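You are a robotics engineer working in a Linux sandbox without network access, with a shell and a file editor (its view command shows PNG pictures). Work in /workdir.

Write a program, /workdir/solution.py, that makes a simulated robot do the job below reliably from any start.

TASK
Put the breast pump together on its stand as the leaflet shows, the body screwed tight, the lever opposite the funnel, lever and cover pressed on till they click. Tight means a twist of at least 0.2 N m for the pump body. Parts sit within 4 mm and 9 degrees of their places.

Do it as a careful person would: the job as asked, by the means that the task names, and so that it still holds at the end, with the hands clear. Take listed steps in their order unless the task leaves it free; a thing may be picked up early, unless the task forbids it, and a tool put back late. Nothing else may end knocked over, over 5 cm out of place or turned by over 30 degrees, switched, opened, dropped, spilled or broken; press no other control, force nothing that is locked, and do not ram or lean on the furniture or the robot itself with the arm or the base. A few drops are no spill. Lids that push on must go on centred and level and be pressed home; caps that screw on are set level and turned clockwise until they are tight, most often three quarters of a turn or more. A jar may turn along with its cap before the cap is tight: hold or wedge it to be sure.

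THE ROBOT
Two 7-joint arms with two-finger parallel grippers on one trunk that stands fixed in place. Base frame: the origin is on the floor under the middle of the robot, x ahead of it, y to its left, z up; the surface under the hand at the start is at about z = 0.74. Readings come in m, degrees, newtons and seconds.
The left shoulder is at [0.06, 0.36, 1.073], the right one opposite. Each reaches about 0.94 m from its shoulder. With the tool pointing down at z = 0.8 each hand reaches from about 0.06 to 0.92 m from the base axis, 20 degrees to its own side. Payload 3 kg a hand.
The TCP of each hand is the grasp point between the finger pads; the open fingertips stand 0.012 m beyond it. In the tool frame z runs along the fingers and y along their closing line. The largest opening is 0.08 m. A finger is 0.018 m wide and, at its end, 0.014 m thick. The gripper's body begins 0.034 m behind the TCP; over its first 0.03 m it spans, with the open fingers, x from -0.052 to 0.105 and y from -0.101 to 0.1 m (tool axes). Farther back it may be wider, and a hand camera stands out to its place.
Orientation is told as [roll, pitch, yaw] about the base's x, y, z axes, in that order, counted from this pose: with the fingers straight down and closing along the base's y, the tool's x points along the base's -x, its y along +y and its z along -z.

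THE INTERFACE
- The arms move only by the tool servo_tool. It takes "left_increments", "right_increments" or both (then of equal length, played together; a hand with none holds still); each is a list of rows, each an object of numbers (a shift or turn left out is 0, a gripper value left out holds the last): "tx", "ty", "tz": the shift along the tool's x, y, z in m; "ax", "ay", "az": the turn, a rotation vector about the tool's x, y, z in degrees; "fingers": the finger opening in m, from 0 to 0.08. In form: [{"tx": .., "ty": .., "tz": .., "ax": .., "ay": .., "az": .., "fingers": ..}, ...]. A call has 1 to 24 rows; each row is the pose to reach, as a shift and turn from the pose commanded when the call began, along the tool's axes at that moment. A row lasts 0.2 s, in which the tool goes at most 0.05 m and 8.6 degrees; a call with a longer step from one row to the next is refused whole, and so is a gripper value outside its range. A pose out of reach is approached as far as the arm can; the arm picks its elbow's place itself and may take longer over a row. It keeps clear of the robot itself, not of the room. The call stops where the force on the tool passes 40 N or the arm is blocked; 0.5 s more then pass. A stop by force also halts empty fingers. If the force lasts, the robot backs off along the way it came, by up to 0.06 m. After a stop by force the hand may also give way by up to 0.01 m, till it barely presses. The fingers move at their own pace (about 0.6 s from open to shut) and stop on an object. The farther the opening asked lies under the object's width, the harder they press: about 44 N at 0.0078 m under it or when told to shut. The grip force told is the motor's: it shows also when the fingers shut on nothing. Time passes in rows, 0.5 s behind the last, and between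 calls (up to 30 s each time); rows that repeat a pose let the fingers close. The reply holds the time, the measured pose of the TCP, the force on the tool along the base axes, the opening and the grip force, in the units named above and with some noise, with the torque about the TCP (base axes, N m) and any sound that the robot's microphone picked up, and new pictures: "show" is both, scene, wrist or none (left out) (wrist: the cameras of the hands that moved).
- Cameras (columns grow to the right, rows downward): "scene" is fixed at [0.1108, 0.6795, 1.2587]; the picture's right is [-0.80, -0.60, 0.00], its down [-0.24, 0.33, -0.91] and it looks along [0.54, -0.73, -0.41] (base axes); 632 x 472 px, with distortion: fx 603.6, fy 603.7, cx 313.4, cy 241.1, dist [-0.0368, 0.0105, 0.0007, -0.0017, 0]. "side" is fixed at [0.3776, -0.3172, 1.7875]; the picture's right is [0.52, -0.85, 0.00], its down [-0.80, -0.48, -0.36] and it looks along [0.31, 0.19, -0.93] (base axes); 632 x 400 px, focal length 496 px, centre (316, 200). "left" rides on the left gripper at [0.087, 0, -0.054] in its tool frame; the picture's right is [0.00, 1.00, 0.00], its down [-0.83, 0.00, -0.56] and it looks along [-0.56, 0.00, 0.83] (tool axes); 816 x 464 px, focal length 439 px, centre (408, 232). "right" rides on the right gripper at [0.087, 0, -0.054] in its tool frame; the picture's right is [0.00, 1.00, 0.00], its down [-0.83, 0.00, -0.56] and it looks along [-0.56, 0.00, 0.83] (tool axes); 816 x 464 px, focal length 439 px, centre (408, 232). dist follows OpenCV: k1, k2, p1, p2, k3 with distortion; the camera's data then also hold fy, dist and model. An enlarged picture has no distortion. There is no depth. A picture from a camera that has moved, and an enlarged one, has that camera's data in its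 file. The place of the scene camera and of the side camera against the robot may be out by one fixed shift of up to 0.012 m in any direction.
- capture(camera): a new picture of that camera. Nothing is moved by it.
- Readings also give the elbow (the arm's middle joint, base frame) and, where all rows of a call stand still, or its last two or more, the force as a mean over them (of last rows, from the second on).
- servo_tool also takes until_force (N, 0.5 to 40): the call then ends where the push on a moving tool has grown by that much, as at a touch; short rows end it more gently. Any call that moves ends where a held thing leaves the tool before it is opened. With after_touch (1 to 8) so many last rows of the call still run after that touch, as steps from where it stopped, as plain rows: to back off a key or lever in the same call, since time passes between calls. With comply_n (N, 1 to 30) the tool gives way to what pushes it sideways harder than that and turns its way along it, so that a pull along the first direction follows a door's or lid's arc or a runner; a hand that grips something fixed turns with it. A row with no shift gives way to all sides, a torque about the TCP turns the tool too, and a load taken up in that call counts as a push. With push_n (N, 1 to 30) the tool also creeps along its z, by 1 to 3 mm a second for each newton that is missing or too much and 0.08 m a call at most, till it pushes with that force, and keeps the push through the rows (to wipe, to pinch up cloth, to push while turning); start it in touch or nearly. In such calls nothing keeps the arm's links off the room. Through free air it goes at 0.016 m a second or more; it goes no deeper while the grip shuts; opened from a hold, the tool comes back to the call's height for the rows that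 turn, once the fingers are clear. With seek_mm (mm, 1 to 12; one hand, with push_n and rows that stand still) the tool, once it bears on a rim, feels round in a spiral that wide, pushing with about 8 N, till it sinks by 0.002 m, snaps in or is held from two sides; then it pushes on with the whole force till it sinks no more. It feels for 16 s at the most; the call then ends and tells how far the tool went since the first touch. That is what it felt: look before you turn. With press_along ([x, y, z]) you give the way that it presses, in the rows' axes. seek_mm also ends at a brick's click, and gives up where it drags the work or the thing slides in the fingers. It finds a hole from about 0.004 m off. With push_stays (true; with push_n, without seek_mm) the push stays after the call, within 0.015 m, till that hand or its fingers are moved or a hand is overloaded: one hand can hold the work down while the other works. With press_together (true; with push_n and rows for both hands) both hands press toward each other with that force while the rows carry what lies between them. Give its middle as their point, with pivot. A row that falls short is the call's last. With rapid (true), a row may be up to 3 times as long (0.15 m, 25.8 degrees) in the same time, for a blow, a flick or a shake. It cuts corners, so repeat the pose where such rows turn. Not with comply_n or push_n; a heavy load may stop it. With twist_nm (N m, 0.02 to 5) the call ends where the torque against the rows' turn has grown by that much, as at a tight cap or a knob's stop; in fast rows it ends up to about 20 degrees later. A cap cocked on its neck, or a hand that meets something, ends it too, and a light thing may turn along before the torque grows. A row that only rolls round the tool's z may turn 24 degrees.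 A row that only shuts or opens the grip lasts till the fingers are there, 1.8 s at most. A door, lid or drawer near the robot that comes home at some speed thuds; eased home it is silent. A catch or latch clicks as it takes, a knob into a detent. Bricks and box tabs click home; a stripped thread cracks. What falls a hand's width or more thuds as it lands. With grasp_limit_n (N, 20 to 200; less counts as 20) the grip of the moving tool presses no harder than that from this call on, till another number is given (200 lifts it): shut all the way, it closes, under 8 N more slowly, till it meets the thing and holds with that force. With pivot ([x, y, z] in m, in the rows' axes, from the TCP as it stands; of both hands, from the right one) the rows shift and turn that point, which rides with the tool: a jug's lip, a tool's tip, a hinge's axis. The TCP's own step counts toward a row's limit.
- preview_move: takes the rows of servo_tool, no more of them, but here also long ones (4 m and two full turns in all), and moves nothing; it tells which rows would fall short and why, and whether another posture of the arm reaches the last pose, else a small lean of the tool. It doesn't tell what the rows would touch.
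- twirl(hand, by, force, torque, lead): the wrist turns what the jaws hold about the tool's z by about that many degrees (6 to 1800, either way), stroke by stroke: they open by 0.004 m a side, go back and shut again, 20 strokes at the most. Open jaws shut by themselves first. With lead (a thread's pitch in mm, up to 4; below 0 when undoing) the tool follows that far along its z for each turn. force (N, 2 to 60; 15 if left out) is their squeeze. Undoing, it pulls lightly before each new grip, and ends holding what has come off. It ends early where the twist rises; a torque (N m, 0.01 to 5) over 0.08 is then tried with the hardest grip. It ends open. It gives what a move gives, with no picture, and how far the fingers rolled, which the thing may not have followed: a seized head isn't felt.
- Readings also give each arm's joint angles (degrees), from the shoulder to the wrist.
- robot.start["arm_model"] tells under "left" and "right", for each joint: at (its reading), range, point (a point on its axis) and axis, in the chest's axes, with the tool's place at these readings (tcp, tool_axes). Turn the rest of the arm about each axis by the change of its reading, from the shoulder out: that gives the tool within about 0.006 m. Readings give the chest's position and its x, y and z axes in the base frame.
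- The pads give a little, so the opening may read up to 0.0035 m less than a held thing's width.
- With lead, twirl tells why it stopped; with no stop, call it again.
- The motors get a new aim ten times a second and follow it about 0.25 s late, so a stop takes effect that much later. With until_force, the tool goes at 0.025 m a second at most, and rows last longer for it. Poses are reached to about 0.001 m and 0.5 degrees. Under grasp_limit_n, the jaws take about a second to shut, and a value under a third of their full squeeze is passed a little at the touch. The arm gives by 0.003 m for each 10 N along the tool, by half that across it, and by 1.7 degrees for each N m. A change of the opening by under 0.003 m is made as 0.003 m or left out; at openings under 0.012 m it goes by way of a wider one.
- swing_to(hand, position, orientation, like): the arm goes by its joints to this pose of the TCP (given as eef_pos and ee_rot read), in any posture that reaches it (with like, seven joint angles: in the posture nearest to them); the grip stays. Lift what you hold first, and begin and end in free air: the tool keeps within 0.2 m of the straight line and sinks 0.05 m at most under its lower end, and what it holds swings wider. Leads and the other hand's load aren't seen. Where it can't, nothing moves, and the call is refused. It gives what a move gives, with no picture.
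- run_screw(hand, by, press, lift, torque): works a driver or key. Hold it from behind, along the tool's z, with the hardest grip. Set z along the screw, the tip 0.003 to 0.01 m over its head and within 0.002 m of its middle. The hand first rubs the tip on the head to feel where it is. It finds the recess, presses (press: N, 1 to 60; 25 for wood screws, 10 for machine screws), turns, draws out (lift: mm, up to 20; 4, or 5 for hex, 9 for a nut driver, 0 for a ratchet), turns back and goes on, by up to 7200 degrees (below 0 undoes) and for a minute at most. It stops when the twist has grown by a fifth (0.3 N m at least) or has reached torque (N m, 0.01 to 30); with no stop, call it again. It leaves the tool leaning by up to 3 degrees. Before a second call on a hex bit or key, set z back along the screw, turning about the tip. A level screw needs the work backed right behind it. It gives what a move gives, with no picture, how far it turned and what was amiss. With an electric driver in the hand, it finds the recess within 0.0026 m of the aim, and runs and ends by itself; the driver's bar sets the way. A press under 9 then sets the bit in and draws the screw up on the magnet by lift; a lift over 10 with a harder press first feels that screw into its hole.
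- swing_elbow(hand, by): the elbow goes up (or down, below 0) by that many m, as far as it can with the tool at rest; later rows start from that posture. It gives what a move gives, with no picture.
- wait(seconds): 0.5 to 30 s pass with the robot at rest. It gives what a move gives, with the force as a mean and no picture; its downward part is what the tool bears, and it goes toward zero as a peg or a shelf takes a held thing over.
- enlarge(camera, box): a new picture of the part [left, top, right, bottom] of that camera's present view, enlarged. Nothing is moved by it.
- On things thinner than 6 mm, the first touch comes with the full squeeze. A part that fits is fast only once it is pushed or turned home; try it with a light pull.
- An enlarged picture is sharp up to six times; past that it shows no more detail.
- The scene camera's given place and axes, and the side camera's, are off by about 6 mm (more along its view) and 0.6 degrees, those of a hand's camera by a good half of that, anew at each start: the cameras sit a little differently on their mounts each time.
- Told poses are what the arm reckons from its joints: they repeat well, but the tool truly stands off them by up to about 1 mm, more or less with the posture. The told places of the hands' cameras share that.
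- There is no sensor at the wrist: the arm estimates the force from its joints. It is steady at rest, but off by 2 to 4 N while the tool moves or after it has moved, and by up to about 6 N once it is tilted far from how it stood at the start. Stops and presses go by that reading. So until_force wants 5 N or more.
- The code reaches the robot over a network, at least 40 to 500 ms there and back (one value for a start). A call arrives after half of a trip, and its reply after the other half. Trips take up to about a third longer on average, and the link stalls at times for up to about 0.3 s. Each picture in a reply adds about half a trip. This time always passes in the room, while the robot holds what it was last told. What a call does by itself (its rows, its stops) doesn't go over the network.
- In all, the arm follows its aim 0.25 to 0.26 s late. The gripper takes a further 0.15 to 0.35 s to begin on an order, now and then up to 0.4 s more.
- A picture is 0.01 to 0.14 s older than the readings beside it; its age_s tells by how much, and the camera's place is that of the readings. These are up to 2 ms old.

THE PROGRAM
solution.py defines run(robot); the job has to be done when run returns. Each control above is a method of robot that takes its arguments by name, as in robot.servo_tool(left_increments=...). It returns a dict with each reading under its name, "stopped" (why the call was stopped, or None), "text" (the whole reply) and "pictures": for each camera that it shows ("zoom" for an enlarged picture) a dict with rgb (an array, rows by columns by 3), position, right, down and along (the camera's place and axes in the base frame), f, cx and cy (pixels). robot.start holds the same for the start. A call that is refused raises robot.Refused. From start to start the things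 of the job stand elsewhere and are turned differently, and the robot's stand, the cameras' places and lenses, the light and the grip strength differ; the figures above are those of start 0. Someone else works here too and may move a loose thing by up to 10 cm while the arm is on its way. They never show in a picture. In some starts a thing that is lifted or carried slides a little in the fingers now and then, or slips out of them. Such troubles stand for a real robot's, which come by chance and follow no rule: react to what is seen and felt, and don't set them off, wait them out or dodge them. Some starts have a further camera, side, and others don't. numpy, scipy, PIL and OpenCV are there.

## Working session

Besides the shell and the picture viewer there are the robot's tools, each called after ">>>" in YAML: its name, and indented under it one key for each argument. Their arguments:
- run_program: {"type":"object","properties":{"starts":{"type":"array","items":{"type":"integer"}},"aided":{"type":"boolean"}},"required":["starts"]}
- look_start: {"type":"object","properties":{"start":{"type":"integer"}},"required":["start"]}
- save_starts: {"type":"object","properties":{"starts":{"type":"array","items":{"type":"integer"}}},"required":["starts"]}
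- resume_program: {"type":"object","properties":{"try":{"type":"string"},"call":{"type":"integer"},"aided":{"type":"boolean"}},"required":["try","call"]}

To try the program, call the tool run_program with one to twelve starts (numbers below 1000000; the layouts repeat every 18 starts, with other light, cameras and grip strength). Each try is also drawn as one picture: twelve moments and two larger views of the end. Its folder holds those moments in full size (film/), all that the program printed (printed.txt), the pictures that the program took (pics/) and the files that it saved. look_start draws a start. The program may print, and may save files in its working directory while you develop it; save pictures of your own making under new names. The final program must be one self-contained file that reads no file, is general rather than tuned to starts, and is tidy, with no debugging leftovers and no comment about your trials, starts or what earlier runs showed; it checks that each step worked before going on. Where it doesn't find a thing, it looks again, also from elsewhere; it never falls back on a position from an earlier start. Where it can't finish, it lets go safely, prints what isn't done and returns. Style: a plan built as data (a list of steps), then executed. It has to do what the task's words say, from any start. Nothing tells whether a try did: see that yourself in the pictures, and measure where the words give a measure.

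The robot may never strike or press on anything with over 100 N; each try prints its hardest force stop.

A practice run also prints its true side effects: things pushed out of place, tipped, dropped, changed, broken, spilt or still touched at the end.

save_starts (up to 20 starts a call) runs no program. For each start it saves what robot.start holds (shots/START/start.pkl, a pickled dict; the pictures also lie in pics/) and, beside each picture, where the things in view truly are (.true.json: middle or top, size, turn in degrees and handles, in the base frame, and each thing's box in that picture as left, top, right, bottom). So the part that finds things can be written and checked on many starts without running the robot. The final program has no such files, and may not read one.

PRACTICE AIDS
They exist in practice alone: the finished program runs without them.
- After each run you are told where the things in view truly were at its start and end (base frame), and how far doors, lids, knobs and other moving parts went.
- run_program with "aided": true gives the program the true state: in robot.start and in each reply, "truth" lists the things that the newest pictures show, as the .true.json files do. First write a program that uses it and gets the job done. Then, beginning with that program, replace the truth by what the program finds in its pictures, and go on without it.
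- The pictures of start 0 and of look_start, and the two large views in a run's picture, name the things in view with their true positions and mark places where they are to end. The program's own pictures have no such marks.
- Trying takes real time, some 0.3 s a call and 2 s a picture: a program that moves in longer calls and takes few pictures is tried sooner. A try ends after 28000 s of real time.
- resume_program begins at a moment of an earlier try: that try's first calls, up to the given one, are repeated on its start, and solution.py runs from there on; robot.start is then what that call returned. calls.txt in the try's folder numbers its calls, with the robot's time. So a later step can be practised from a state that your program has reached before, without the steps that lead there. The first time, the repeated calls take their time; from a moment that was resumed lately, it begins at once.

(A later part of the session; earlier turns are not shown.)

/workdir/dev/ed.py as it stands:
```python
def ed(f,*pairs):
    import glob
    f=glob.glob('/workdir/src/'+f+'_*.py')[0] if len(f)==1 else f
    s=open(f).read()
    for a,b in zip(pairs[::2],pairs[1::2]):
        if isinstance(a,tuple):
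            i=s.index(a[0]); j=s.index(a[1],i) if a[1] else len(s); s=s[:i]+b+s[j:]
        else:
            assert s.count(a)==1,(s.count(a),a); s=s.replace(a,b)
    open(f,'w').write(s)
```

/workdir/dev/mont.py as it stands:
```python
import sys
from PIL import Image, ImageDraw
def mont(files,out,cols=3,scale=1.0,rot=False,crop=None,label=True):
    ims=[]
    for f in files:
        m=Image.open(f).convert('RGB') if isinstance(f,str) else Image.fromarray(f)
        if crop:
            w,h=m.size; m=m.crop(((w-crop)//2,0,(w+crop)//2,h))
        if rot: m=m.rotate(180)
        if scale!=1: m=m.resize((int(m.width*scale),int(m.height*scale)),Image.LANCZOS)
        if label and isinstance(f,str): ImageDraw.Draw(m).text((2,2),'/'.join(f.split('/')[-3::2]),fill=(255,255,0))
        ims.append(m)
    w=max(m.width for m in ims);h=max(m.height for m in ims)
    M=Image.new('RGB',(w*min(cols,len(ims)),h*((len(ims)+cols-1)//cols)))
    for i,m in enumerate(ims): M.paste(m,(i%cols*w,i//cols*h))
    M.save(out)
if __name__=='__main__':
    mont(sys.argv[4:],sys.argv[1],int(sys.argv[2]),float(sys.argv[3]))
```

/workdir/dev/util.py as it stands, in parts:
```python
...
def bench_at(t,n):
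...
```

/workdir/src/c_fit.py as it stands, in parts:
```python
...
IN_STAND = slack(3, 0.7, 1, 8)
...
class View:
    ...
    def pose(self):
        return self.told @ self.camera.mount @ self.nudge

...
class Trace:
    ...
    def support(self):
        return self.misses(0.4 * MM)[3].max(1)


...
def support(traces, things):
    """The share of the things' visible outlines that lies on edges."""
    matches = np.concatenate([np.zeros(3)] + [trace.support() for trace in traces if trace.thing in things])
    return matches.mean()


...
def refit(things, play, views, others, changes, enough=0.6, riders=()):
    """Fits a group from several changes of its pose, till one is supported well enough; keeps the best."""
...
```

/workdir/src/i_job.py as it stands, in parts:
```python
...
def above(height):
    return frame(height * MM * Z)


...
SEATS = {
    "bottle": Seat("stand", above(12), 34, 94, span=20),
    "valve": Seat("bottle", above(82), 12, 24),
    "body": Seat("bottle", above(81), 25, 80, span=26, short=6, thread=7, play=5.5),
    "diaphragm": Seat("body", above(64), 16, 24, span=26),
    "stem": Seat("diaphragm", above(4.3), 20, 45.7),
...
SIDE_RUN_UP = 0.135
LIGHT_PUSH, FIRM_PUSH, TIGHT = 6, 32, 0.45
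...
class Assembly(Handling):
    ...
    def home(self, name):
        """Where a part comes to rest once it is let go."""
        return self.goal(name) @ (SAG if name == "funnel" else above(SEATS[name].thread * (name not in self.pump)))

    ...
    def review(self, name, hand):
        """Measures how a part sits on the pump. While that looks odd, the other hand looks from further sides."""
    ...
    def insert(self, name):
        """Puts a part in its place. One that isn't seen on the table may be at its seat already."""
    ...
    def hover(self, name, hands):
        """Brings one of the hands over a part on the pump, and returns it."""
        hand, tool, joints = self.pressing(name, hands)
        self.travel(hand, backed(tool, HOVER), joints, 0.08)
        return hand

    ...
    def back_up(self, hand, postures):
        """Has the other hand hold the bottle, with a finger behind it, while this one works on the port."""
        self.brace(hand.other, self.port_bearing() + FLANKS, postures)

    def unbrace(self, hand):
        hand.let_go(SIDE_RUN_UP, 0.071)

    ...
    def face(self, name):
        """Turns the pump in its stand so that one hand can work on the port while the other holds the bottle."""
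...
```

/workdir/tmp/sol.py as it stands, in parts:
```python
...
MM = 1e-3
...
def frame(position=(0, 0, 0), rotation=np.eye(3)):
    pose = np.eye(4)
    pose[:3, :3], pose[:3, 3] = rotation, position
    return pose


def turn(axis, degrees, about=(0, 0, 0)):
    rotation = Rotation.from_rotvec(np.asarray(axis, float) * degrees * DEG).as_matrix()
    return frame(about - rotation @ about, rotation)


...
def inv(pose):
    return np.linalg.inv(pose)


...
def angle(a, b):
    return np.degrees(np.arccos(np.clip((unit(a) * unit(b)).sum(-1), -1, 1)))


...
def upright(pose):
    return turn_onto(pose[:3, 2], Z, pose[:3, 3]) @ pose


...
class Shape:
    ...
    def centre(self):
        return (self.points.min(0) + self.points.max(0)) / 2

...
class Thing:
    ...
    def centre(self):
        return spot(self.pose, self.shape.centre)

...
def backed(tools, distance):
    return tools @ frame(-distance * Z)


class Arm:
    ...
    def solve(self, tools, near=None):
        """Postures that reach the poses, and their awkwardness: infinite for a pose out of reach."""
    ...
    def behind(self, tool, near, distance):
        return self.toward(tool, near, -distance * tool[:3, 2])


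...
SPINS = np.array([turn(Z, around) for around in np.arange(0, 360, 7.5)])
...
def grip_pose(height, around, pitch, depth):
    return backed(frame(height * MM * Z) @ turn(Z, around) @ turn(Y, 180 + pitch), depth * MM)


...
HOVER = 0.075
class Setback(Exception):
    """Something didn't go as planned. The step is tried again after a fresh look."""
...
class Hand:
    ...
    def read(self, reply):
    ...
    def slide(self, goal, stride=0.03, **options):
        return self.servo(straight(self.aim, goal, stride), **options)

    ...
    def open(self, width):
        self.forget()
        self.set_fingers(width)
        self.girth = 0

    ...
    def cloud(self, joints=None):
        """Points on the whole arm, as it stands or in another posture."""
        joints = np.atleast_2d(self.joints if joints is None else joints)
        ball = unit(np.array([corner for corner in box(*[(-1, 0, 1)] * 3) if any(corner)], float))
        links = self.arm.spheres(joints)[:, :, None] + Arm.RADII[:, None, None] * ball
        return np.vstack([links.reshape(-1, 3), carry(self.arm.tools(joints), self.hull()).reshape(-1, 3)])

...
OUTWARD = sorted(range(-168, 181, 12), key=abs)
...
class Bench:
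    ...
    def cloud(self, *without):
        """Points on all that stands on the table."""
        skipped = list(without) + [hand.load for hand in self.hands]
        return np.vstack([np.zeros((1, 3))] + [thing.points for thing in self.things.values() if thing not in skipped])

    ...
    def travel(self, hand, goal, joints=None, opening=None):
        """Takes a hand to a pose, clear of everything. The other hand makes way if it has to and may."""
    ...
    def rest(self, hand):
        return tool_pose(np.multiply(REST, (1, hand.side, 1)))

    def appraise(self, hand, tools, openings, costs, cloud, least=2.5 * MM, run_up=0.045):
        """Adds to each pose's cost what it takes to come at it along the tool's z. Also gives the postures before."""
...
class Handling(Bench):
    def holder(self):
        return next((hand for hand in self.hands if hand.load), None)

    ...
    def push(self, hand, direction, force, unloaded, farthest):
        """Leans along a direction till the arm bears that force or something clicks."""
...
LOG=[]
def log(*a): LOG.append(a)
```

>>> run_program:
  starts: [188,189,190,191,194,195,196,197,198,199,200,201]

```text
start 188: the program ran to its end; ended at 975 s after 572 calls; force stops 0; side effects: none; picture: runs/066_start188/film.png
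truly, at the start (base frame, m): pump stand middle [0.485, 0.046, 0.763], turned -123.0 degrees; collecting bottle middle [0.752, 0.029, 0.787], turned 60.0 degrees; pump valve middle [0.599, -0.154, 0.752], turned 116.0 degrees; pump diaphragm middle [0.659, -0.064, 0.752], turned 172.0 degrees; pump stem middle [0.798, -0.094, 0.763], turned 21.0 degrees; pump funnel middle [0.465, 0.242, 0.769], turned -68.0 degrees; funnel cushion middle [0.768, 0.405, 0.762], turned -160.0 degrees; pump body middle [0.741, 0.282, 0.76], turned 96.0 degrees; pump lever middle [0.754, -0.304, 0.761], turned 155.0 degrees; funnel cover middle [0.644, 0.135, 0.752], turned 179.0 degrees; funnel block middle [0.61, 0.325, 0.751], turned -90.0 degrees; lever post middle [0.69, -0.22, 0.787], turned -90.0 degrees
truly, at the end (base frame, m): pump stand middle [0.486, 0.046, 0.763], turned -123.0 degrees; collecting bottle middle [0.485, 0.045, 0.799], turned 66.0 degrees; pump valve middle [0.485, 0.045, 0.846], turned 113.0 degrees; pump diaphragm middle [0.485, 0.045, 0.909], turned -151.0 degrees; pump stem middle [0.486, 0.046, 0.924], turned 69.0 degrees; pump funnel middle [0.52, 0.097, 0.909], turned -43.0 degrees; funnel cushion middle [0.523, 0.102, 0.913], turned -168.0 degrees; pump body middle [0.495, 0.06, 0.873], turned -124.0 degrees; pump lever middle [0.474, 0.028, 0.878], turned -124.0 degrees; funnel cover middle [0.535, 0.12, 0.932], turned -93.0 degrees; funnel block middle [0.61, 0.325, 0.751], turned -90.0 degrees
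The pump is put together.

start 189: the program ran to its end; ended at 1378 s after 760 calls; force stops 0; side effects: none; picture: runs/066_start189/film.png
truly, at the start (base frame, m): pump stand middle [0.732, -0.067, 0.763], turned 179.0 degrees; collecting bottle middle [0.884, -0.283, 0.787], turned -29.0 degrees; pump valve middle [0.668, 0.1, 0.752], turned 164.0 degrees; pump diaphragm middle [0.585, 0.185, 0.752], turned -40.0 degrees; pump stem middle [0.608, 0.024, 0.763], turned -20.0 degrees; pump funnel middle [0.791, 0.318, 0.769], turned 30.0 degrees; funnel cushion middle [0.478, 0.167, 0.762], turned 96.0 degrees; pump body middle [0.938, 0.34, 0.76], turned 163.0 degrees; pump lever middle [0.588, -0.198, 0.761], turned 110.0 degrees; funnel cover middle [0.745, 0.159, 0.752], turned 175.0 degrees; funnel block middle [0.66, 0.325, 0.751], turned -90.0 degrees; lever post middle [0.74, -0.22, 0.787], turned -90.0 degrees
truly, at the end (base frame, m): pump stand middle [0.451, -0.021, 0.763], turned -160.0 degrees; collecting bottle middle [0.452, -0.021, 0.799], turned -174.0 degrees; pump valve middle [0.452, -0.02, 0.846], turned -95.0 degrees; pump diaphragm middle [0.452, -0.021, 0.909], turned -100.0 degrees; pump stem middle [0.452, -0.021, 0.924], turned 3.0 degrees; pump funnel middle [0.504, 0.012, 0.909], turned 9.0 degrees; funnel cushion middle [0.509, 0.015, 0.913], turned 117.0 degrees; pump body middle [0.467, -0.011, 0.873], turned -148.0 degrees; pump lever middle [0.435, -0.032, 0.878], turned -148.0 degrees; funnel cover middle [0.528, 0.027, 0.932], turned -158.0 degrees
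Setback: the stand has slipped out of the fingers
Setback: the cushion has slipped out of the fingers
The pump is put together.

start 190: the program ran to its end; ended at 1594 s after 885 calls; force stops 0; side effects: none; picture: runs/066_start190/film.png
truly, at the start (base frame, m): pump stand middle [0.601, 0.091, 0.763], turned -91.0 degrees; collecting bottle middle [0.5, -0.166, 0.787], turned -172.0 degrees; pump valve middle [0.516, -0.043, 0.752], turned 58.0 degrees; pump diaphragm middle [0.615, -0.066, 0.752], turned -117.0 degrees; pump stem middle [0.638, -0.225, 0.763], turned 29.0 degrees; pump funnel middle [0.751, 0.355, 0.769], turned 90.0 degrees; funnel cushion middle [0.762, 0.271, 0.762], turned -154.0 degrees; pump body middle [0.764, 0.087, 0.76], turned -154.0 degrees; pump lever middle [0.721, -0.213, 0.76], turned -167.0 degrees; funnel cover middle [0.417, 0.173, 0.752], turned 3.0 degrees; funnel block middle [0.61, 0.275, 0.751], turned -90.0 degrees; lever post middle [0.747, -0.283, 0.787], turned -61.0 degrees
truly, at the end (base frame, m): pump stand middle [0.59, 0.07, 0.763], turned -91.0 degrees; collecting bottle middle [0.589, 0.07, 0.799], turned -172.0 degrees; pump valve middle [0.589, 0.07, 0.846], turned 46.0 degrees; pump diaphragm middle [0.588, 0.07, 0.909], turned -121.0 degrees; pump stem middle [0.589, 0.07, 0.924], turned 84.0 degrees; pump funnel middle [0.637, 0.11, 0.909], turned 91.0 degrees; funnel cushion middle [0.641, 0.114, 0.913], turned -127.0 degrees; pump body middle [0.603, 0.082, 0.873], turned -140.0 degrees; pump lever middle [0.573, 0.057, 0.878], turned -141.0 degrees; funnel cover middle [0.658, 0.128, 0.932], turned -81.0 degrees
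Setback: the cover can't be reached
Setback: the cover can't be reached
Setback: the cover can't be reached
Setback: the cover can't be reached
Setback: the cover can't be reached
Setback: the cover can't be reached
Setback: the cover can't be reached
Setback: the cover can't be reached
Not done: straighten cover

start 191: the program ran to its end; ended at 1177 s after 610 calls; force stops 0; side effects: none; picture: runs/066_start191/film.png
truly, at the start (base frame, m): pump stand middle [0.738, 0.094, 0.763], turned 86.0 degrees; collecting bottle middle [0.733, -0.019, 0.787], turned 59.0 degrees; pump valve middle [0.571, 0.258, 0.752], turned -47.0 degrees; pump diaphragm middle [0.465, -0.04, 0.752], turned -20.0 degrees; pump stem middle [0.663, -0.253, 0.763], turned -74.0 degrees; pump funnel middle [0.751, 0.252, 0.769], turned -34.0 degrees; funnel cushion middle [0.565, -0.048, 0.762], turned 46.0 degrees; pump body middle [0.899, 0.395, 0.76], turned 115.0 degrees; pump lever middle [0.853, -0.254, 0.761], turned -42.0 degrees; funnel cover middle [0.707, 0.495, 0.752], turned 141.0 degrees; lever post middle [0.74, -0.22, 0.787], turned -90.0 degrees; funnel block middle [0.66, 0.325, 0.751], turned -90.0 degrees
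truly, at the end (base frame, m): pump stand middle [0.515, 0.107, 0.763], turned 55.0 degrees; collecting bottle middle [0.515, 0.107, 0.799], turned 53.0 degrees; pump valve middle [0.515, 0.107, 0.846], turned -64.0 degrees; pump diaphragm middle [0.515, 0.106, 0.909], turned 23.0 degrees; pump stem middle [0.514, 0.106, 0.924], turned -85.0 degrees; pump funnel middle [0.564, 0.146, 0.909], turned -3.0 degrees; funnel cushion middle [0.568, 0.15, 0.912], turned 110.0 degrees; pump body middle [0.529, 0.118, 0.873], turned -140.0 degrees; pump lever middle [0.499, 0.094, 0.878], turned -141.0 degrees; funnel cover middle [0.586, 0.164, 0.931], turned 125.0 degrees
The pump is put together.

start 194: the program ran to its end; ended at 955 s after 635 calls; force stops 0; side effects: none; picture: runs/066_start194/film.png
truly, at the start (base frame, m): pump stand middle [0.748, -0.083, 0.763], turned 104.0 degrees; collecting bottle middle [0.58, -0.013, 0.787], turned -83.0 degrees; pump valve middle [0.792, 0.046, 0.752], turned -7.0 degrees; pump diaphragm middle [0.453, 0.004, 0.752], turned 3.0 degrees; pump stem middle [0.452, -0.138, 0.763], turned -9.0 degrees; pump funnel middle [0.455, 0.379, 0.769], turned 1.0 degrees; funnel cushion middle [0.412, 0.131, 0.762], turned -56.0 degrees; pump body middle [0.617, 0.114, 0.76], turned 30.0 degrees; pump lever middle [0.881, -0.259, 0.761], turned 166.0 degrees; funnel cover middle [0.758, 0.294, 0.752], turned -48.0 degrees; funnel block middle [0.61, 0.275, 0.751], turned -90.0 degrees; lever post middle [0.69, -0.27, 0.787], turned -90.0 degrees; leaflet middle [0.95, 0.117, 0.873], turned -93.0 degrees
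truly, at the end (base frame, m): pump stand middle [0.579, -0.149, 0.763], turned 102.0 degrees; collecting bottle middle [0.579, -0.149, 0.799], turned 147.0 degrees; pump valve middle [0.58, -0.149, 0.846], turned -173.0 degrees; pump diaphragm middle [0.579, -0.149, 0.909], turned -20.0 degrees; pump stem middle [0.58, -0.149, 0.924], turned -35.0 degrees; pump funnel middle [0.59, -0.088, 0.909], turned 7.0 degrees; funnel cushion middle [0.591, -0.082, 0.913], turned 7.0 degrees; pump body middle [0.582, -0.131, 0.873], turned -100.0 degrees; pump lever middle [0.575, -0.17, 0.878], turned -100.0 degrees; funnel cover middle [0.595, -0.061, 0.931], turned -28.0 degrees
Setback: the stand isn't where it was
The pump is put together.

start 195: the program ran to its end; ended at 1440 s after 791 calls; force stops 0; side effects: none; picture: runs/066_start195/film.png
truly, at the start (base frame, m): pump stand middle [0.687, -0.054, 0.763], turned -152.0 degrees; collecting bottle middle [0.5, -0.259, 0.787], turned 24.0 degrees; pump valve middle [0.506, -0.08, 0.752], turned 74.0 degrees; pump diaphragm middle [0.462, -0.014, 0.752], turned 25.0 degrees; pump stem middle [0.692, -0.179, 0.763], turned -75.0 degrees; pump funnel middle [0.488, 0.101, 0.769], turned 149.0 degrees; funnel cushion middle [0.71, 0.205, 0.762], turned -59.0 degrees; pump body middle [0.737, 0.096, 0.76], turned 101.0 degrees; pump lever middle [0.827, -0.339, 0.761], turned 137.0 degrees; funnel cover middle [0.773, 0.335, 0.752], turned -59.0 degrees; funnel block middle [0.61, 0.225, 0.751], turned -90.0 degrees; lever post middle [0.69, -0.32, 0.787], turned -90.0 degrees; leaflet middle [0.947, 0.023, 0.873], turned -91.0 degrees
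truly, at the end (base frame, m): pump stand middle [0.652, -0.039, 0.763], turned -145.0 degrees; collecting bottle middle [0.653, -0.039, 0.799], turned -145.0 degrees; pump valve middle [0.652, -0.039, 0.846], turned -77.0 degrees; pump diaphragm middle [0.652, -0.039, 0.909], turned 49.0 degrees; pump stem middle [0.652, -0.039, 0.924], turned -47.0 degrees; pump funnel middle [0.598, -0.068, 0.909], turned -62.0 degrees; funnel cushion middle [0.592, -0.071, 0.913], turned 108.0 degrees; pump body middle [0.637, -0.047, 0.873], turned 28.0 degrees; pump lever middle [0.671, -0.029, 0.878], turned 28.0 degrees; funnel cover middle [0.573, -0.082, 0.931], turned -155.0 degrees
Setback: the right hand didn't get hold of a part
Setback: the cushion has slipped out of the fingers
The pump is put together.

start 196: the program ran to its end; ended at 1238 s after 662 calls; force stops 2, the hardest at 40 N; side effects: none; picture: runs/066_start196/film.png
truly, at the start (base frame, m): pump stand middle [0.761, -0.072, 0.763], turned 145.0 degrees; collecting bottle middle [0.614, -0.285, 0.787], turned 13.0 degrees; pump valve middle [0.623, 0.033, 0.752], turned -104.0 degrees; pump diaphragm middle [0.487, -0.072, 0.752], turned -18.0 degrees; pump stem middle [0.604, -0.128, 0.763], turned -83.0 degrees; pump funnel middle [0.528, 0.09, 0.769], turned 100.0 degrees; funnel cushion middle [0.562, 0.191, 0.762], turned 152.0 degrees; pump body middle [0.861, 0.343, 0.76], turned 162.0 degrees; pump lever middle [0.742, -0.374, 0.761], turned -7.0 degrees; funnel cover middle [0.799, 0.095, 0.752], turned -49.0 degrees; funnel block middle [0.66, 0.275, 0.751], turned -90.0 degrees; lever post middle [0.74, -0.27, 0.787], turned -90.0 degrees; leaflet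 middle [1.001, 0.053, 0.873], turned -91.0 degrees
truly, at the end (base frame, m): pump stand middle [0.399, 0.031, 0.763], turned 144.0 degrees; collecting bottle middle [0.399, 0.031, 0.799], turned 58.0 degrees; pump valve middle [0.4, 0.032, 0.846], turned -111.0 degrees; pump diaphragm middle [0.399, 0.032, 0.909], turned -27.0 degrees; pump stem middle [0.399, 0.032, 0.924], turned -43.0 degrees; pump funnel middle [0.436, 0.082, 0.909], turned 171.0 degrees; funnel cushion middle [0.439, 0.086, 0.913], turned -157.0 degrees; pump body middle [0.41, 0.046, 0.873], turned -126.0 degrees; pump lever middle [0.387, 0.015, 0.878], turned -126.0 degrees; funnel cover middle [0.452, 0.104, 0.932], turned -39.0 degrees
Setback: the right hand didn't get hold of a part
The pump is put together.

start 197: the program ran to its end; ended at 1466 s after 883 calls; force stops 0; side effects: none; picture: runs/066_start197/film.png
truly, at the start (base frame, m): pump stand middle [0.629, 0.116, 0.763], turned 104.0 degrees; collecting bottle middle [0.64, -0.012, 0.787], turned 143.0 degrees; pump valve middle [0.506, 0.024, 0.752], turned 88.0 degrees; pump diaphragm middle [0.766, 0.0, 0.752], turned -116.0 degrees; pump stem middle [0.614, -0.104, 0.763], turned -114.0 degrees; pump funnel middle [0.513, 0.413, 0.769], turned -135.0 degrees; funnel cushion middle [0.626, 0.231, 0.762], turned 11.0 degrees; pump body middle [0.777, 0.271, 0.76], turned -41.0 degrees; pump lever middle [0.804, -0.127, 0.761], turned -95.0 degrees; funnel cover middle [0.783, 0.432, 0.752], turned -159.0 degrees; lever post middle [0.69, -0.17, 0.787], turned -90.0 degrees; funnel block middle [0.61, 0.375, 0.751], turned -90.0 degrees; leaflet middle [0.945, 0.225, 0.873], turned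 -89.0 degrees
truly, at the end (base frame, m): pump stand middle [0.449, -0.144, 0.763], turned 51.0 degrees; collecting bottle middle [0.449, -0.143, 0.799], turned 157.0 degrees; pump valve middle [0.449, -0.143, 0.846], turned 94.0 degrees; pump diaphragm middle [0.448, -0.143, 0.909], turned -166.0 degrees; pump stem middle [0.449, -0.143, 0.924], turned -154.0 degrees; pump funnel middle [0.488, -0.095, 0.909], turned -118.0 degrees; funnel cushion middle [0.492, -0.09, 0.913], turned 30.0 degrees; pump body middle [0.461, -0.129, 0.873], turned -129.0 degrees; pump lever middle [0.437, -0.16, 0.878], turned -128.0 degrees; funnel cover middle [0.505, -0.073, 0.932], turned -155.0 degrees; funnel block middle [0.61, 0.375, 0.751], turned -90.0 degrees
Setback: the lever has slipped out of the fingers
Setback: the lever has come off the pump
Setback: the funnel has come off the pump
Setback: the cushion has slipped out of the fingers
The pump is put together.

start 198: the program ran to its end; ended at 1095 s after 696 calls; force stops 0; side effects: none; picture: runs/066_start198/film.png
truly, at the start (base frame, m): pump stand middle [0.569, -0.15, 0.763], turned 167.0 degrees; collecting bottle middle [0.724, 0.051, 0.787], turned 54.0 degrees; pump valve middle [0.85, -0.23, 0.752], turned 178.0 degrees; pump diaphragm middle [0.608, -0.032, 0.752], turned 180.0 degrees; pump stem middle [0.672, -0.267, 0.763], turned -176.0 degrees; pump funnel middle [0.78, 0.315, 0.769], turned -69.0 degrees; funnel cushion middle [0.727, 0.204, 0.762], turned 60.0 degrees; pump body middle [0.748, -0.177, 0.76], turned -119.0 degrees; pump lever middle [0.849, -0.37, 0.761], turned -96.0 degrees; funnel cover middle [0.508, 0.129, 0.752], turned -120.0 degrees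; funnel block middle [0.61, 0.175, 0.751], turned -90.0 degrees; lever post middle [0.69, -0.37, 0.787], turned -90.0 degrees; leaflet middle [0.962, 0.033, 0.873], turned -90.0 degrees
truly, at the end (base frame, m): pump stand middle [0.441, -0.038, 0.763], turned 137.0 degrees; collecting bottle middle [0.441, -0.038, 0.799], turned -10.0 degrees; pump valve middle [0.441, -0.038, 0.846], turned -129.0 degrees; pump diaphragm middle [0.441, -0.037, 0.909], turned -138.0 degrees; pump stem middle [0.44, -0.038, 0.924], turned -146.0 degrees; pump funnel middle [0.379, -0.043, 0.909], turned 147.0 degrees; funnel cushion middle [0.373, -0.044, 0.913], turned -40.0 degrees; pump body middle [0.423, -0.039, 0.873], turned 5.0 degrees; pump lever middle [0.462, -0.036, 0.878], turned 4.0 degrees; funnel cover middle [0.352, -0.046, 0.931], turned 127.0 degrees
Setback: the lever has slipped out of the fingers
Setback: the cushion has slipped out of the fingers
The pump is put together.

start 199: the program ran to its end; ended at 1065 s after 677 calls; force stops 0; side effects: none; picture: runs/066_start199/film.png
truly, at the start (base frame, m): pump stand middle [0.657, 0.159, 0.763], turned -88.0 degrees; collecting bottle middle [0.507, 0.123, 0.787], turned -21.0 degrees; pump valve middle [0.807, 0.15, 0.752], turned 40.0 degrees; pump diaphragm middle [0.655, 0.036, 0.752], turned -60.0 degrees; pump stem middle [0.555, 0.003, 0.763], turned 177.0 degrees; pump funnel middle [0.529, 0.221, 0.769], turned -48.0 degrees; funnel cushion middle [0.419, 0.23, 0.762], turned 173.0 degrees; pump body middle [0.782, -0.023, 0.76], turned -94.0 degrees; pump lever middle [0.711, -0.214, 0.764], turned 139.0 degrees; funnel cover middle [0.75, 0.463, 0.752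], turned 76.0 degrees; lever post middle [0.646, -0.173, 0.787], turned -52.0 degrees; funnel block middle [0.61, 0.375, 0.751], turned -90.0 degrees
truly, at the end (base frame, m): pump stand middle [0.41, -0.071, 0.763], turned -148.0 degrees; collecting bottle middle [0.41, -0.071, 0.799], turned 159.0 degrees; pump valve middle [0.41, -0.07, 0.846], turned 169.0 degrees; pump diaphragm middle [0.41, -0.071, 0.909], turned -57.0 degrees; pump stem middle [0.411, -0.07, 0.924], turned 179.0 degrees; pump funnel middle [0.44, -0.015, 0.909], turned -28.0 degrees; funnel cushion middle [0.443, -0.01, 0.912], turned 161.0 degrees; pump body middle [0.419, -0.055, 0.873], turned -118.0 degrees; pump lever middle [0.4, -0.089, 0.878], turned -118.0 degrees; funnel cover middle [0.453, 0.01, 0.931], turned 87.0 degrees; funnel block middle [0.61, 0.375, 0.751], turned -90.0 degrees
Setback: the bottle isn't where it was
Setback: the cushion has slipped out of the fingers
The pump is put together.

start 200: the program ran to its end; ended at 861 s after 598 calls; force stops 0; side effects: none; picture: runs/066_start200/film.png
truly, at the start (base frame, m): pump stand middle [0.492, 0.101, 0.763], turned 111.0 degrees; collecting bottle middle [0.644, 0.15, 0.787], turned 149.0 degrees; pump valve middle [0.728, 0.253, 0.752], turned -12.0 degrees; pump diaphragm middle [0.499, -0.082, 0.752], turned 104.0 degrees; pump stem middle [0.584, -0.123, 0.763], turned -49.0 degrees; pump funnel middle [0.42, 0.238, 0.769], turned 3.0 degrees; funnel cushion middle [0.709, 0.364, 0.762], turned 21.0 degrees; pump body middle [0.504, 0.385, 0.76], turned -93.0 degrees; pump lever middle [0.729, -0.025, 0.761], turned 77.0 degrees; funnel cover middle [0.774, 0.116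, 0.752], turned 98.0 degrees; funnel block middle [0.61, 0.325, 0.751], turned -90.0 degrees; lever post middle [0.69, -0.22, 0.787], turned -90.0 degrees; leaflet middle [0.929, 0.176, 0.873], turned -92.0 degrees
truly, at the end (base frame, m): pump stand middle [0.492, 0.102, 0.763], turned 111.0 degrees; collecting bottle middle [0.492, 0.102, 0.799], turned 124.0 degrees; pump valve middle [0.492, 0.102, 0.846], turned -76.0 degrees; pump diaphragm middle [0.492, 0.102, 0.909], turned 104.0 degrees; pump stem middle [0.492, 0.102, 0.924], turned -25.0 degrees; pump funnel middle [0.54, 0.142, 0.909], turned 10.0 degrees; funnel cushion middle [0.544, 0.146, 0.913], turned 12.0 degrees; pump body middle [0.506, 0.114, 0.873], turned -140.0 degrees; pump lever middle [0.477, 0.089, 0.878], turned -140.0 degrees; funnel cover middle [0.561, 0.16, 0.932], turned 91.0 degrees; funnel block middle [0.61, 0.325, 0.751], turned -90.0 degrees
Setback: the stem isn't where it was
The pump is put together.

start 201: the program ran to its end; ended at 994 s after 671 calls; force stops 0; side effects: none; picture: runs/066_start201/film.png
truly, at the start (base frame, m): pump stand middle [0.714, 0.13, 0.763], turned 4.0 degrees; collecting bottle middle [0.75, -0.027, 0.787], turned 36.0 degrees; pump valve middle [0.548, 0.036, 0.752], turned 42.0 degrees; pump diaphragm middle [0.845, 0.08, 0.752], turned -118.0 degrees; pump stem middle [0.832, -0.061, 0.763], turned 165.0 degrees; pump funnel middle [0.581, 0.276, 0.769], turned 79.0 degrees; funnel cushion middle [0.555, 0.159, 0.762], turned -86.0 degrees; pump body middle [0.784, 0.286, 0.76], turned 146.0 degrees; pump lever middle [0.759, -0.154, 0.761], turned 80.0 degrees; funnel cover middle [0.815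, 0.458, 0.752], turned -52.0 degrees; lever post middle [0.747, -0.243, 0.787], turned -85.0 degrees; funnel block middle [0.66, 0.325, 0.751], turned -90.0 degrees
truly, at the end (base frame, m): pump stand middle [0.574, -0.131, 0.763], turned -26.0 degrees; collecting bottle middle [0.575, -0.131, 0.799], turned 179.0 degrees; pump valve middle [0.576, -0.131, 0.846], turned 179.0 degrees; pump diaphragm middle [0.576, -0.131, 0.909], turned -172.0 degrees; pump stem middle [0.576, -0.131, 0.924], turned -131.0 degrees; pump funnel middle [0.513, -0.123, 0.909], turned -49.0 degrees; funnel cushion middle [0.507, -0.122, 0.912], turned 131.0 degrees; pump body middle [0.557, -0.129, 0.873], turned -8.0 degrees; pump lever middle [0.596, -0.134, 0.878], turned -8.0 degrees; funnel cover middle [0.486, -0.118, 0.931], turned 152.0 degrees
Setback: the right hand didn't get hold of a part
The pump is put together.
```

```bash
cd /workdir; grep -n "STEP insert cover" runs/066_start190/log.txt; awk '/STEP insert cover/{f=1} f' runs/066_start190/log.txt | grep -v " find (" | head -30 | cut -c1-200; grep "face\|spot" runs/066_start190/log.txt; echo; grep -B6 -A4 "come off" runs/066_start197/log.txt | grep -v " find (" | cut -c1-220; for s in 195 196 201; do grep -B5 -A1 "get hold" runs/066_start$s/log.txt | grep -v " find (" | cut -c1-220; echo; done; grep -B3 -A3 "TEXT.*force" runs/066_start196/log.txt | cut -c1-250
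```

```text
261:#540 888s STEP insert cover 0
#540 888s STEP insert cover 0
#540 888s fetch cover left 2.09 0.018 [1.5 -1.2 24.2] [-0.21 0.16 -0.97] (1.11 inf)
#545 898s inspect 0.868 [416.8 172.7 751.8] v545.jpg
#548 904s grip 16.8 18 [-0.49 0.23 -0.05] 27.8
#551 907s in hand 0.867 [0.36 -0.06 -0.18] [-0.09 -0.04 -0] v551.jpg
#554 916s brace right 134 0 2.62 [73.2] 2.62
#559 926s grip 52.1 53 [0.08 0.07 0.11] 27.7
#561 927s in hand 0.799 [-0.11 0.13 -0.07] [0.28 0.53 0] v561.jpg
#561 927s measure (0.66) pump [0.79 0.06 0.39] [0.65 0.14 0.56] 0.266 hold [0.13 0.04 0.1] v561.jpg
#561 927s last cushion 0 ()
#561 927s line up [-0.5 0.2 -10.5] [-0.35 -0.41 -0]
#563 931s in hand 0.789 [-0 0.08 -0.05] [0 0.03 0] v563.jpg
#563 931s measure (0.635) pump [0.29 0.4 0.52] [-0.03 0.02 -0.02] 0.291 hold [0.04 0.06 0.06] v563.jpg
#563 931s last cushion 0 ()
#563 931s line up [-0.32 0.06 -0.2] [-0.03 -0.07 -0]
#565 936s push -0.937 0 give -0.0717 [-1.9 1 -0.5] 16.5
#566 938s push 2.57 0.463 give 2.47 [0 2.9 1.7] 16.5
#567 940s push 7.95 0.734 give 5.19 [2.6 5.2 6] 16.5
#568 941s push 11.7 0.802 give 8.13 [4.1 6.8 9.2] 16.5
#569 943s push 16.8 1.4 give 10.5 [7.2 8.7 13] 16.5
#570 945s TEXT servo_tool heard: snap
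#570 945s push 21.1 2.17 give 12.8 [8.6 10.5 16.9] 16.5
#570 945s pushed 1 [-2.1 1.9 0.8]
#577 955s watch right 0.47 (0.47 [0.69 -0.01 1.08] [0 -20.8 105])
#581 959s review cover 0.822 (0.612 0.534 [0.14 0.14 0.87]) [-0.26 0.81 0.65] 1 v581.jpg
#581 959s STEP straighten cover 0
#581 959s SETBACK the cover can't be reached
#623 1023s survey leaflet(948 49 873 0) block(610 275 751 0) post(747 -283 787 0) stand(589 70 763 0) bottle(589 70 799 0) valve(589 70 846 0) body(603 81 874 0) diaphragm(589 70 909 0) stem(589 70 92
#623 1023s STEP straighten cover 1
#623 1023s SETBACK the cover can't be reached
#40 47s spot [0.59 0.07 0.74] [0.6 0.09 0.76]
#334 543s STEP face body 0
#334 543s face 5.55 left 40 -92.4

#515 822s in hand 0.745 [-1.29 0.18 0.08] [0.02 -0.28 0] v515.jpg
#517 827s brace right 144 0 2.53 [43.7] 2.53
#522 836s grip 51.7 53 [0.38 0.2 -0.03] 27.2
#524 837s in hand 0.573 [-0.17 0.12 -0.14] [0.06 0.24 -0] v524.jpg
#524 837s measure (0.636) pump [-0.9 -0.9 1.6] [-0.03 -0.25 0.44] 0.425 hold [0.21 -0.01 0.14] v524.jpg
#524 837s last lever 0.301 (0.835)
#524 837s SETBACK the lever has come off the pump
#531 848s aside 0.261 [0.57 0.03 0.74]
#535 854s push 2.71 0 give 1.28 [-0.1 0.4 2.7] 54
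#536 855s push 4.67 0 give 2.03 [-0.4 0.5 4.7] 54
--
#695 1138s in hand 0.633 [-0.4 0.9 2.1] [-0.21 0.12 -0] v695.jpg
#697 1142s brace right 144 0 2.45 [51.1] 2.45
#702 1151s grip 51.7 53 [0.34 -0.36 -0.39] 26.5
#704 1152s in hand 0.667 [-0.71 0.79 1.24] [-1.14 -0.56 -0] v704.jpg
#704 1152s measure (0.52) pump [-0.36 -0.38 1] [-0.11 0.7 0.19] 1.41 hold [1.06 -0.22 -1.26] v704.jpg
#704 1152s last funnel 0.322 (0)
#704 1152s SETBACK the funnel has come off the pump
#711 1162s aside 0.289 [0.57 0.03 0.74]
#714 1167s TEXT servo_tool stopped in row 4 (left hand): the held thing left the tool; the commanded pose is now the measured one
#715 1168s SETBACK the cushion has slipped out of the fingers
#320 582s glance (0.723) [-0.39 -0.33 -0.68] [-0.08 0.09 0.16] [0.1 0.4 0.38] v320.jpg
#320 582s STEP insert diaphragm 0
#320 582s fetch diaphragm right 0.498 0.043 [0 -0 29] [-0 0 -1] (0.159 0.0965)
#325 590s inspect 0.802 [461.9 -13.7 751.7] v325.jpg
#328 598s grip 0 43 [0.01 -0.07 -0.37] 25.3
#329 600s SETBACK the right hand didn't get hold of a part

#40 54s STEP set_out stand 0
#40 54s spot [0.4 0.03 0.74] [0.76 -0.07 0.76]
#40 54s fetch stand right 0.669 0.064 [-0 -0 38.5] [0 0 -1] (0.443 0.328)
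#44 88s inspect 0.726 [760.5 -71.7 763.5] v044.jpg
#47 95s grip 0 64 [0.28 0.43 0.09] 31.8
#48 97s SETBACK the right hand didn't get hold of a part

#64 99s inspect 0.716 [570.1 -130.1 763.8] v064.jpg
#64 99s STEP insert bottle 0
#64 99s fetch bottle right 0.499 0.037 [-0 -0 92] [0 0 -1] (0.144 0.119)
#70 110s inspect 0.81 [750.9 -27.9 786.5] v070.jpg
#73 115s grip 0 37 [-0.48 0.2 -0.24] 28.7
#74 117s SETBACK the right hand didn't get hold of a part

#539 1020s STEP insert funnel 0
#539 1020s fetch funnel left 1.02 0.0558 [0 0 65] [-0 -0 -1] (0.389 inf)
#543 1026s inspect 0.821 [528.1 90.3 769.8] v543.jpg
#546 1033s TEXT servo_tool stopped in row 1 (left hand): the force on the tool passed its limit at 40 N (the readings are from after the stop); the commanded pose is now the measured one
#547 1035s grip 53.8 55.8 [-0.35 0.26 -0.3] 41
#550 1038s in hand 0.785 [1.5 2.7 -0.6] [-0.27 1.02 -0.01] v550.jpg
#552 1042s brace right 150 0 1.6 [48.8] 1.6
--
#576 1080s STEP insert cushion 0
#576 1080s fetch cushion left 1.53 0.0488 [0 0 49.5] [-0 -0 -1] (0.987 inf)
#580 1086s inspect 0.89 [561.7 190.7 762] v580.jpg
#583 1093s TEXT servo_tool stopped in row 1 (left hand): the force on the tool passed its limit at 40 N (the readings are from after the stop); the commanded pose is now the measured one
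#584 1096s grip 21.2 48.8 [0 0.5 -1.7] 24.6
#587 1099s in hand 0.722 [1 1.1 2.2] [-0.68 0.33 -0] v587.jpg
#589 1104s brace right 149 0 1.58 [51.7] 1.58
```

```bash
cd /workdir && cat > dev/t55.py <<'EOF'
from util import *
import re,collections
D=collections.defaultdict(list)
for f in sorted(glob.glob('runs/05[5-9]_*/log.txt')+glob.glob('runs/06*/log.txt')):
    L=open(f).read().split('\n')
    for k,l in enumerate(L):
        m=re.match(r'#(\d+) \d+s last (\w+) (\S+) \((.+)\)',l)
        if m: D[m[2]].append((float(m[3]),max(map(float,m[4].split())),f[5:17],'ALARM' if 'come off' in L[k+1] else ''))
for k,v in D.items(): print(k,len(v),sorted(v)[:6],np.percentile([x[0] for x in v],[10,50]), 'min share',sorted(x[1] for x in v)[:5])
j=bench_at('066_start190',581); h=j.fitter; name='cover'
seat,part=SEATS[name],j.things[name]
tools=j.home(name)@SPINS@grip_pose(28,0,0,12)
for b in (0,0.02,0.04,0.06,0.075): print(b,np.isfinite(h.arm.solve(backed(tools,b))[1]).sum())
EOF
python3 dev/t55.py; sed -n 40,50p dev/t50.py; timeout 550 python3 dev/t50.py
```

```text
stand 74 [(0.655, 0.91, '056_start166', ''), (0.66, 0.92, '061_start186', ''), (0.661, 0.911, '060_start166', ''), (0.662, 0.906, '061_start184', ''), (0.665, 0.866, '061_start186', ''), (0.674, 0.915, '056_start170', '')] [0.68 0.7 ] min share [0.754, 0.76, 0.82, 0.822, 0.832]
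bottle 74 [(0.546, 0.824, '066_start188', ''), (0.575, 0.743, '061_start182', ''), (0.578, 0.883, '057_start172', ''), (0.581, 0.856, '056_start172', ''), (0.582, 0.721, '066_start197', ''), (0.586, 0.824, '057_start172', '')] [0.6  0.71] min share [0.703, 0.712, 0.714, 0.717, 0.717]
valve 76 [(0.334, 0.0, '056_start172', 'ALARM'), (0.42, 0.0, '056_start169', 'ALARM'), (0.517, 0.519, '057_start168', ''), (0.523, 0.657, '066_start189', ''), (0.537, 0.389, '056_start169', ''), (0.538, 0.532, '061_start186', '')] [0.55 0.61] min share [0.0, 0.0, 0.35, 0.389, 0.39]
diaphragm 77 [(0.159, 0.0, '056_start170', 'ALARM'), (0.201, 0.0, '056_start168', 'ALARM'), (0.217, 0.0, '056_start173', 'ALARM'), (0.225, 0.0, '056_start166', 'ALARM'), (0.535, 0.836, '061_start186', ''), (0.536, 0.857, '060_start168', '')] [0.57 0.7 ] min share [0.0, 0.0, 0.0, 0.0, 0.573]
body 75 [(0.392, 0.982, '066_start196', ''), (0.438, 0.916, '061_start182', ''), (0.444, 0.98, '066_start188', ''), (0.446, 0.975, '061_start182', ''), (0.491, 0.923, '066_start196', ''), (0.501, 0.92, '066_start188', '')] [0.52 0.64] min share [0.912, 0.914, 0.916, 0.916, 0.917]
stem 77 [(0.0594, 0.0, '056_start166', 'ALARM'), (0.0598, 0.0, '056_start173', 'ALARM'), (0.07, 0.0, '056_start168', 'ALARM'), (0.0711, 0.0, '056_start170', 'ALARM'), (0.0822, 0.0, '056_start169', 'ALARM'), (0.1, 0.517, '057_start168', 'ALARM')] [0.6 0.7] min share [0.0, 0.0, 0.0, 0.0, 0.0]
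lever 75 [(0.102, 0.0, '057_start170', 'ALARM'), (0.129, 0.0, '060_start173', 'ALARM'), (0.189, 0.0, '057_start168', 'ALARM'), (0.21, 0.0, '060_start168', 'ALARM'), (0.301, 0.835, '066_start197', 'ALARM'), (0.313, 0.833, '066_start197', '')] [0.36 0.58] min share [0.0, 0.0, 0.0, 0.0, 0.702]
funnel 76 [(0.0888, 0.216, '060_start168', 'ALARM'), (0.148, 0.0, '057_start170', 'ALARM'), (0.173, 0.0, '060_start173', 'ALARM'), (0.322, 0.0, '066_start197', 'ALARM'), (0.349, 0.0, '066_start197', ''), (0.359, 0.0, '057_start170', '')] [0.38 0.54] min share [0.0, 0.0, 0.0, 0.0, 0.0]
cushion 33 [(0.168, 0.0, '057_start169', 'ALARM'), (0.256, 0.0, '056_start169', ''), (0.282, 0.0, '056_start172', ''), (0.295, 0.0, '057_start172', 'ALARM'), (0.372, 0.0512, '061_start184', ''), (0.48, 0.0879, '066_start201', '')] [0.31 0.61] min share [0.0, 0.0, 0.0, 0.0, 0.0]
0 42
0.02 43
0.04 42
0.06 42
0.075 0
        r=[r[4] for r in rows if r[3]==top]
        if r: print('fake',top,len(r),np.percentile(r,[0,25,50,75,100]))

    for top in ['stand']+list(SEATS):
        r=[max(r[7]) for r in rows if r[3]==top and r[7]]
        if r: print('hue',top,len(r),np.percentile(r,[0,2,25,50,75,98,100]).round(3).tolist())
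valve 98 [(0.56, 208), (0.56, 243), (0.57, 239), (0.57, 187), (0.57, 241), (0.57, 216), (0.57, 242), (0.58, 213), (0.58, 196), (0.58, 201), (0.59, 109), (0.59, 211), (0.59, 187), (0.59, 239)] [123.85 132.   192.5  213.  ]
cushion 53 [(0.4, 59), (0.44, 62), (0.49, 54), (0.55, 63), (0.55, 62), (0.55, 7), (0.55, 64), (0.55, 67), (0.57, 40), (0.57, 28), (0.57, 8), (0.57, 53), (0.58, 50), (0.58, 8)] [17.6 51.  55.  60. ]
fake valve 24 [0.27 0.37 0.4  0.43 0.47]
fake body 24 [0.05 0.07 0.09 0.1  0.12]
fake diaphragm 48 [0.16 0.19 0.2  0.22 0.25]
fake stem 24 [0.05 0.09 0.11 0.12 0.13]
fake lever 24 [0.1  0.11 0.13 0.14 0.18]
fake funnel 24 [0.06 0.08 0.09 0.1  0.13]
fake cushion 24 [0.09 0.14 0.17 0.2  0.26]
fake cover 24 [0.14 0.15 0.16 0.18 0.23]
hue valve 24 [0.0, 0.0, 0.0, 0.0, 0.0, 0.0, 0.0]
hue body 24 [0.185, 0.188, 0.225, 0.24, 0.257, 0.532, 0.535]
hue diaphragm 48 [0.0, 0.0, 0.0, 0.0, 0.0, 0.009, 0.025]
hue stem 24 [0.0, 0.0, 0.0, 0.0, 0.0, 0.0, 0.0]
hue lever 24 [0.0, 0.0, 0.0, 0.0, 0.0, 0.034, 0.037]
hue funnel 24 [0.19, 0.19, 0.207, 0.255, 0.309, 1.0, 1.0]
hue cushion 24 [0.0, 0.0, 0.0, 0.0, 0.0, 0.0, 0.0]
hue cover 24 [0.264, 0.268, 0.35, 0.462, 0.758, 0.998, 1.0]
```

```bash
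cd /workdir && python3 - <<'EOF'
import sys; sys.path.insert(0,'dev')
from ed import ed
ed('g','''    def appraise(self, hand, tools, openings, costs, cloud, least=2.5 * MM, run_up=0.045):''','''    def appraise(self, hand, tools, openings, costs, cloud, least=2.5 * MM, run_up=0.045, hover=HOVER):''',
'hand.arm.solve(backed(tools[live], HOVER), there)','hand.arm.solve(backed(tools[live], hover), there)',
'''            shift = frame((stand.centre - foot[:3, 3]) * (1, 1, 0)) @ upright(foot) @ inv(foot)
            spins = [turn(Z, spin, stand.centre) @ shift for spin in OUTWARD]
            refit(column, IN_STAND, views, [stand], spins if "body" in self.pump else spins[:1], enough=1)
''','''            spun = [upright(foot) @ turn(Z, spin) for spin in (OUTWARD if "body" in self.pump else [0])]
            changes = frame((stand.centre - foot[:3, 3]) * (1, 1, 0)) @ [foot, *spun] @ inv(foot)
            refit(column, IN_STAND, views, [stand], changes, enough=1)
''')
ed('i','support(traces, [last]) < 0.33','support(traces, [last]) < 0.27',
'''            joints, costs = self.appraise(hand, tools, seat.span * MM, np.zeros(len(tools)), self.cloud(part), 0)
''','''            joints, costs = self.appraise(hand, tools, seat.span * MM, 0, self.cloud(part), 0, hover=0.04)
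''',
'''        self.travel(hand, backed(tool, HOVER), joints, 0.08)
        return hand
''','''        self.travel(hand, *hand.arm.behind(tool, joints, HOVER), 0.08)
        return hand
''',
'self.appraise(hand, tools, 0.07, np.zeros(len(tools)), cloud, 5 * MM, SIDE_RUN_UP)','self.appraise(hand, tools, 0.07, 0, cloud, 5 * MM, SIDE_RUN_UP)',
'self.appraise(hand, tools, 0.07, np.zeros(len(tools)), cloud, 0)[1]','self.appraise(hand, tools, 0.07, 0, cloud, 0)[1]',
('''        for _ in range(4):
            self.review(name, self.hover(name''','        raise Setback("the pump leans'),
'''        for _ in range(4):
            log("lean", angle(bottle.pose[:3, 2], Z))
            if angle(bottle.pose[:3, 2], Z) < 2.2:
                return
            self.travel(self.fitter, self.rest(self.fitter))
            self.back_up(self.fitter, self.fitter.joints)
            self.push(holder, -Z, LIGHT_PUSH, holder.force, 3 * MM)
            holder.slide(above(-1.5) @ upright(bottle.pose) @ inv(bottle.pose) @ holder.aim, 2 * MM)
            self.unbrace(holder)
            self.review(name, self.hover(name, self.hands))
''')
ed('g','''        joints, costs = np.zeros((len(tools), 7)), np.array(costs, float)
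''','''        joints, costs = np.zeros((len(tools), 7)), costs + np.zeros(len(tools))
''')
ed('h','''        tools, costs = goals @ inv(hand.hold), costs + np.zeros(len(goals))
''','''        tools = goals @ inv(hand.hold)
''')
EOF
cat > dev/t56.py <<'EOF'
from util import *
import re
from multiprocessing import Pool
sol._S={}
class Done(Exception): pass
def one(t):
    n=[int(re.match(r'#(\d+)',l)[1]) for l in open(f'runs/{t}/log.txt') if 'STEP face' in l][0]
    out=[t]
    gp=sol.grip_pose
    for H in (50,62):
        sol.grip_pose=lambda h,*a: gp(H if (h,*a)==(50,0,0,0) else h,*a)
        j=bench_at(t,n)
        def stop(*a): raise Done
        j.travel=stop
        try: j.face('body')
        except Done: out.append([round(float(x),2) if not isinstance(x,str) else x for x in sol.LOG[-1][1:4]])
        except Setback as e: out.append(e)
    sol.grip_pose=gp
    return out+[j.things['stand'].centre[:2]]
if __name__=='__main__':
    for o in Pool(2).imap(one,[d[5:] for d in sorted(glob.glob('runs/06[16]_start*'))]): print(*o,flush=True)
EOF
timeout 570 python3 dev/t56.py
```

```text
061_start176 [5.62, 'left', 440.0] [5.57, 'left', 440.0] [ 0.58 -0.15]
061_start177 [5.81, 'left', 200.0] [5.42, 'left', 185.0] [ 0.65 -0.04]
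061_start178 [4.5, 'left', 55.0] [3.52, 'left', 55.0] [0.4  0.03]
061_start179 [4.54, 'left', 410.0] [4.5, 'left', 410.0] [ 0.44 -0.13]
061_start180 [5.06, 'left', 40.0] [3.83, 'left', 40.0] [ 0.44 -0.04]
061_start181 [5.14, 'left', 425.0] [5.09, 'left', 425.0] [ 0.4  -0.05]
061_start182 [3.41, 'left', 40.0] [3.25, 'left', 40.0] [0.49 0.1 ]
061_start183 [4.22, 'left', 185.0] [3.78, 'left', 185.0] [ 0.52 -0.13]
061_start184 [6.32, 'left', 200.0] [5.37, 'left', 200.0] [0.61 0.12]
061_start185 [4.29, 'left', 365.0] [4.47, 'left', 365.0] [ 0.39 -0.02]
061_start186 [5.49, 'left', 440.0] [5.36, 'left', 185.0] [ 0.5  -0.12]
061_start187 [4.75, 'left', 185.0] [4.44, 'left', 185.0] [ 0.5  -0.13]
066_start188 [3.89, 'left', 55.0] [3.46, 'left', 55.0] [0.48 0.05]
066_start189 [5.2, 'left', 40.0] [4.24, 'left', 40.0] [ 0.45 -0.02]
066_start190 [5.55, 'left', 40.0] [5.16, 'left', 200.0] [0.59 0.07]
066_start191 [3.42, 'left', 40.0] [3.33, 'left', 40.0] [0.52 0.11]
066_start194 [5.63, 'left', 440.0] [5.59, 'left', 440.0] [ 0.58 -0.15]
066_start195 [5.78, 'left', 200.0] [5.41, 'left', 185.0] [ 0.65 -0.04]
066_start196 [4.63, 'left', 55.0] [3.6, 'left', 55.0] [0.4  0.03]
066_start197 [4.54, 'left', 410.0] [4.5, 'left', 410.0] [ 0.45 -0.14]
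066_start198 [4.96, 'left', 40.0] [3.78, 'left', 40.0] [ 0.44 -0.04]
066_start199 [5.02, 'left', 425.0] [4.97, 'left', 425.0] [ 0.41 -0.07]
066_start200 [3.4, 'left', 40.0] [3.25, 'left', 40.0] [0.49 0.1 ]
066_start201 [5.08, 'left', 170.0] [4.53, 'left', 185.0] [ 0.57 -0.13]
```

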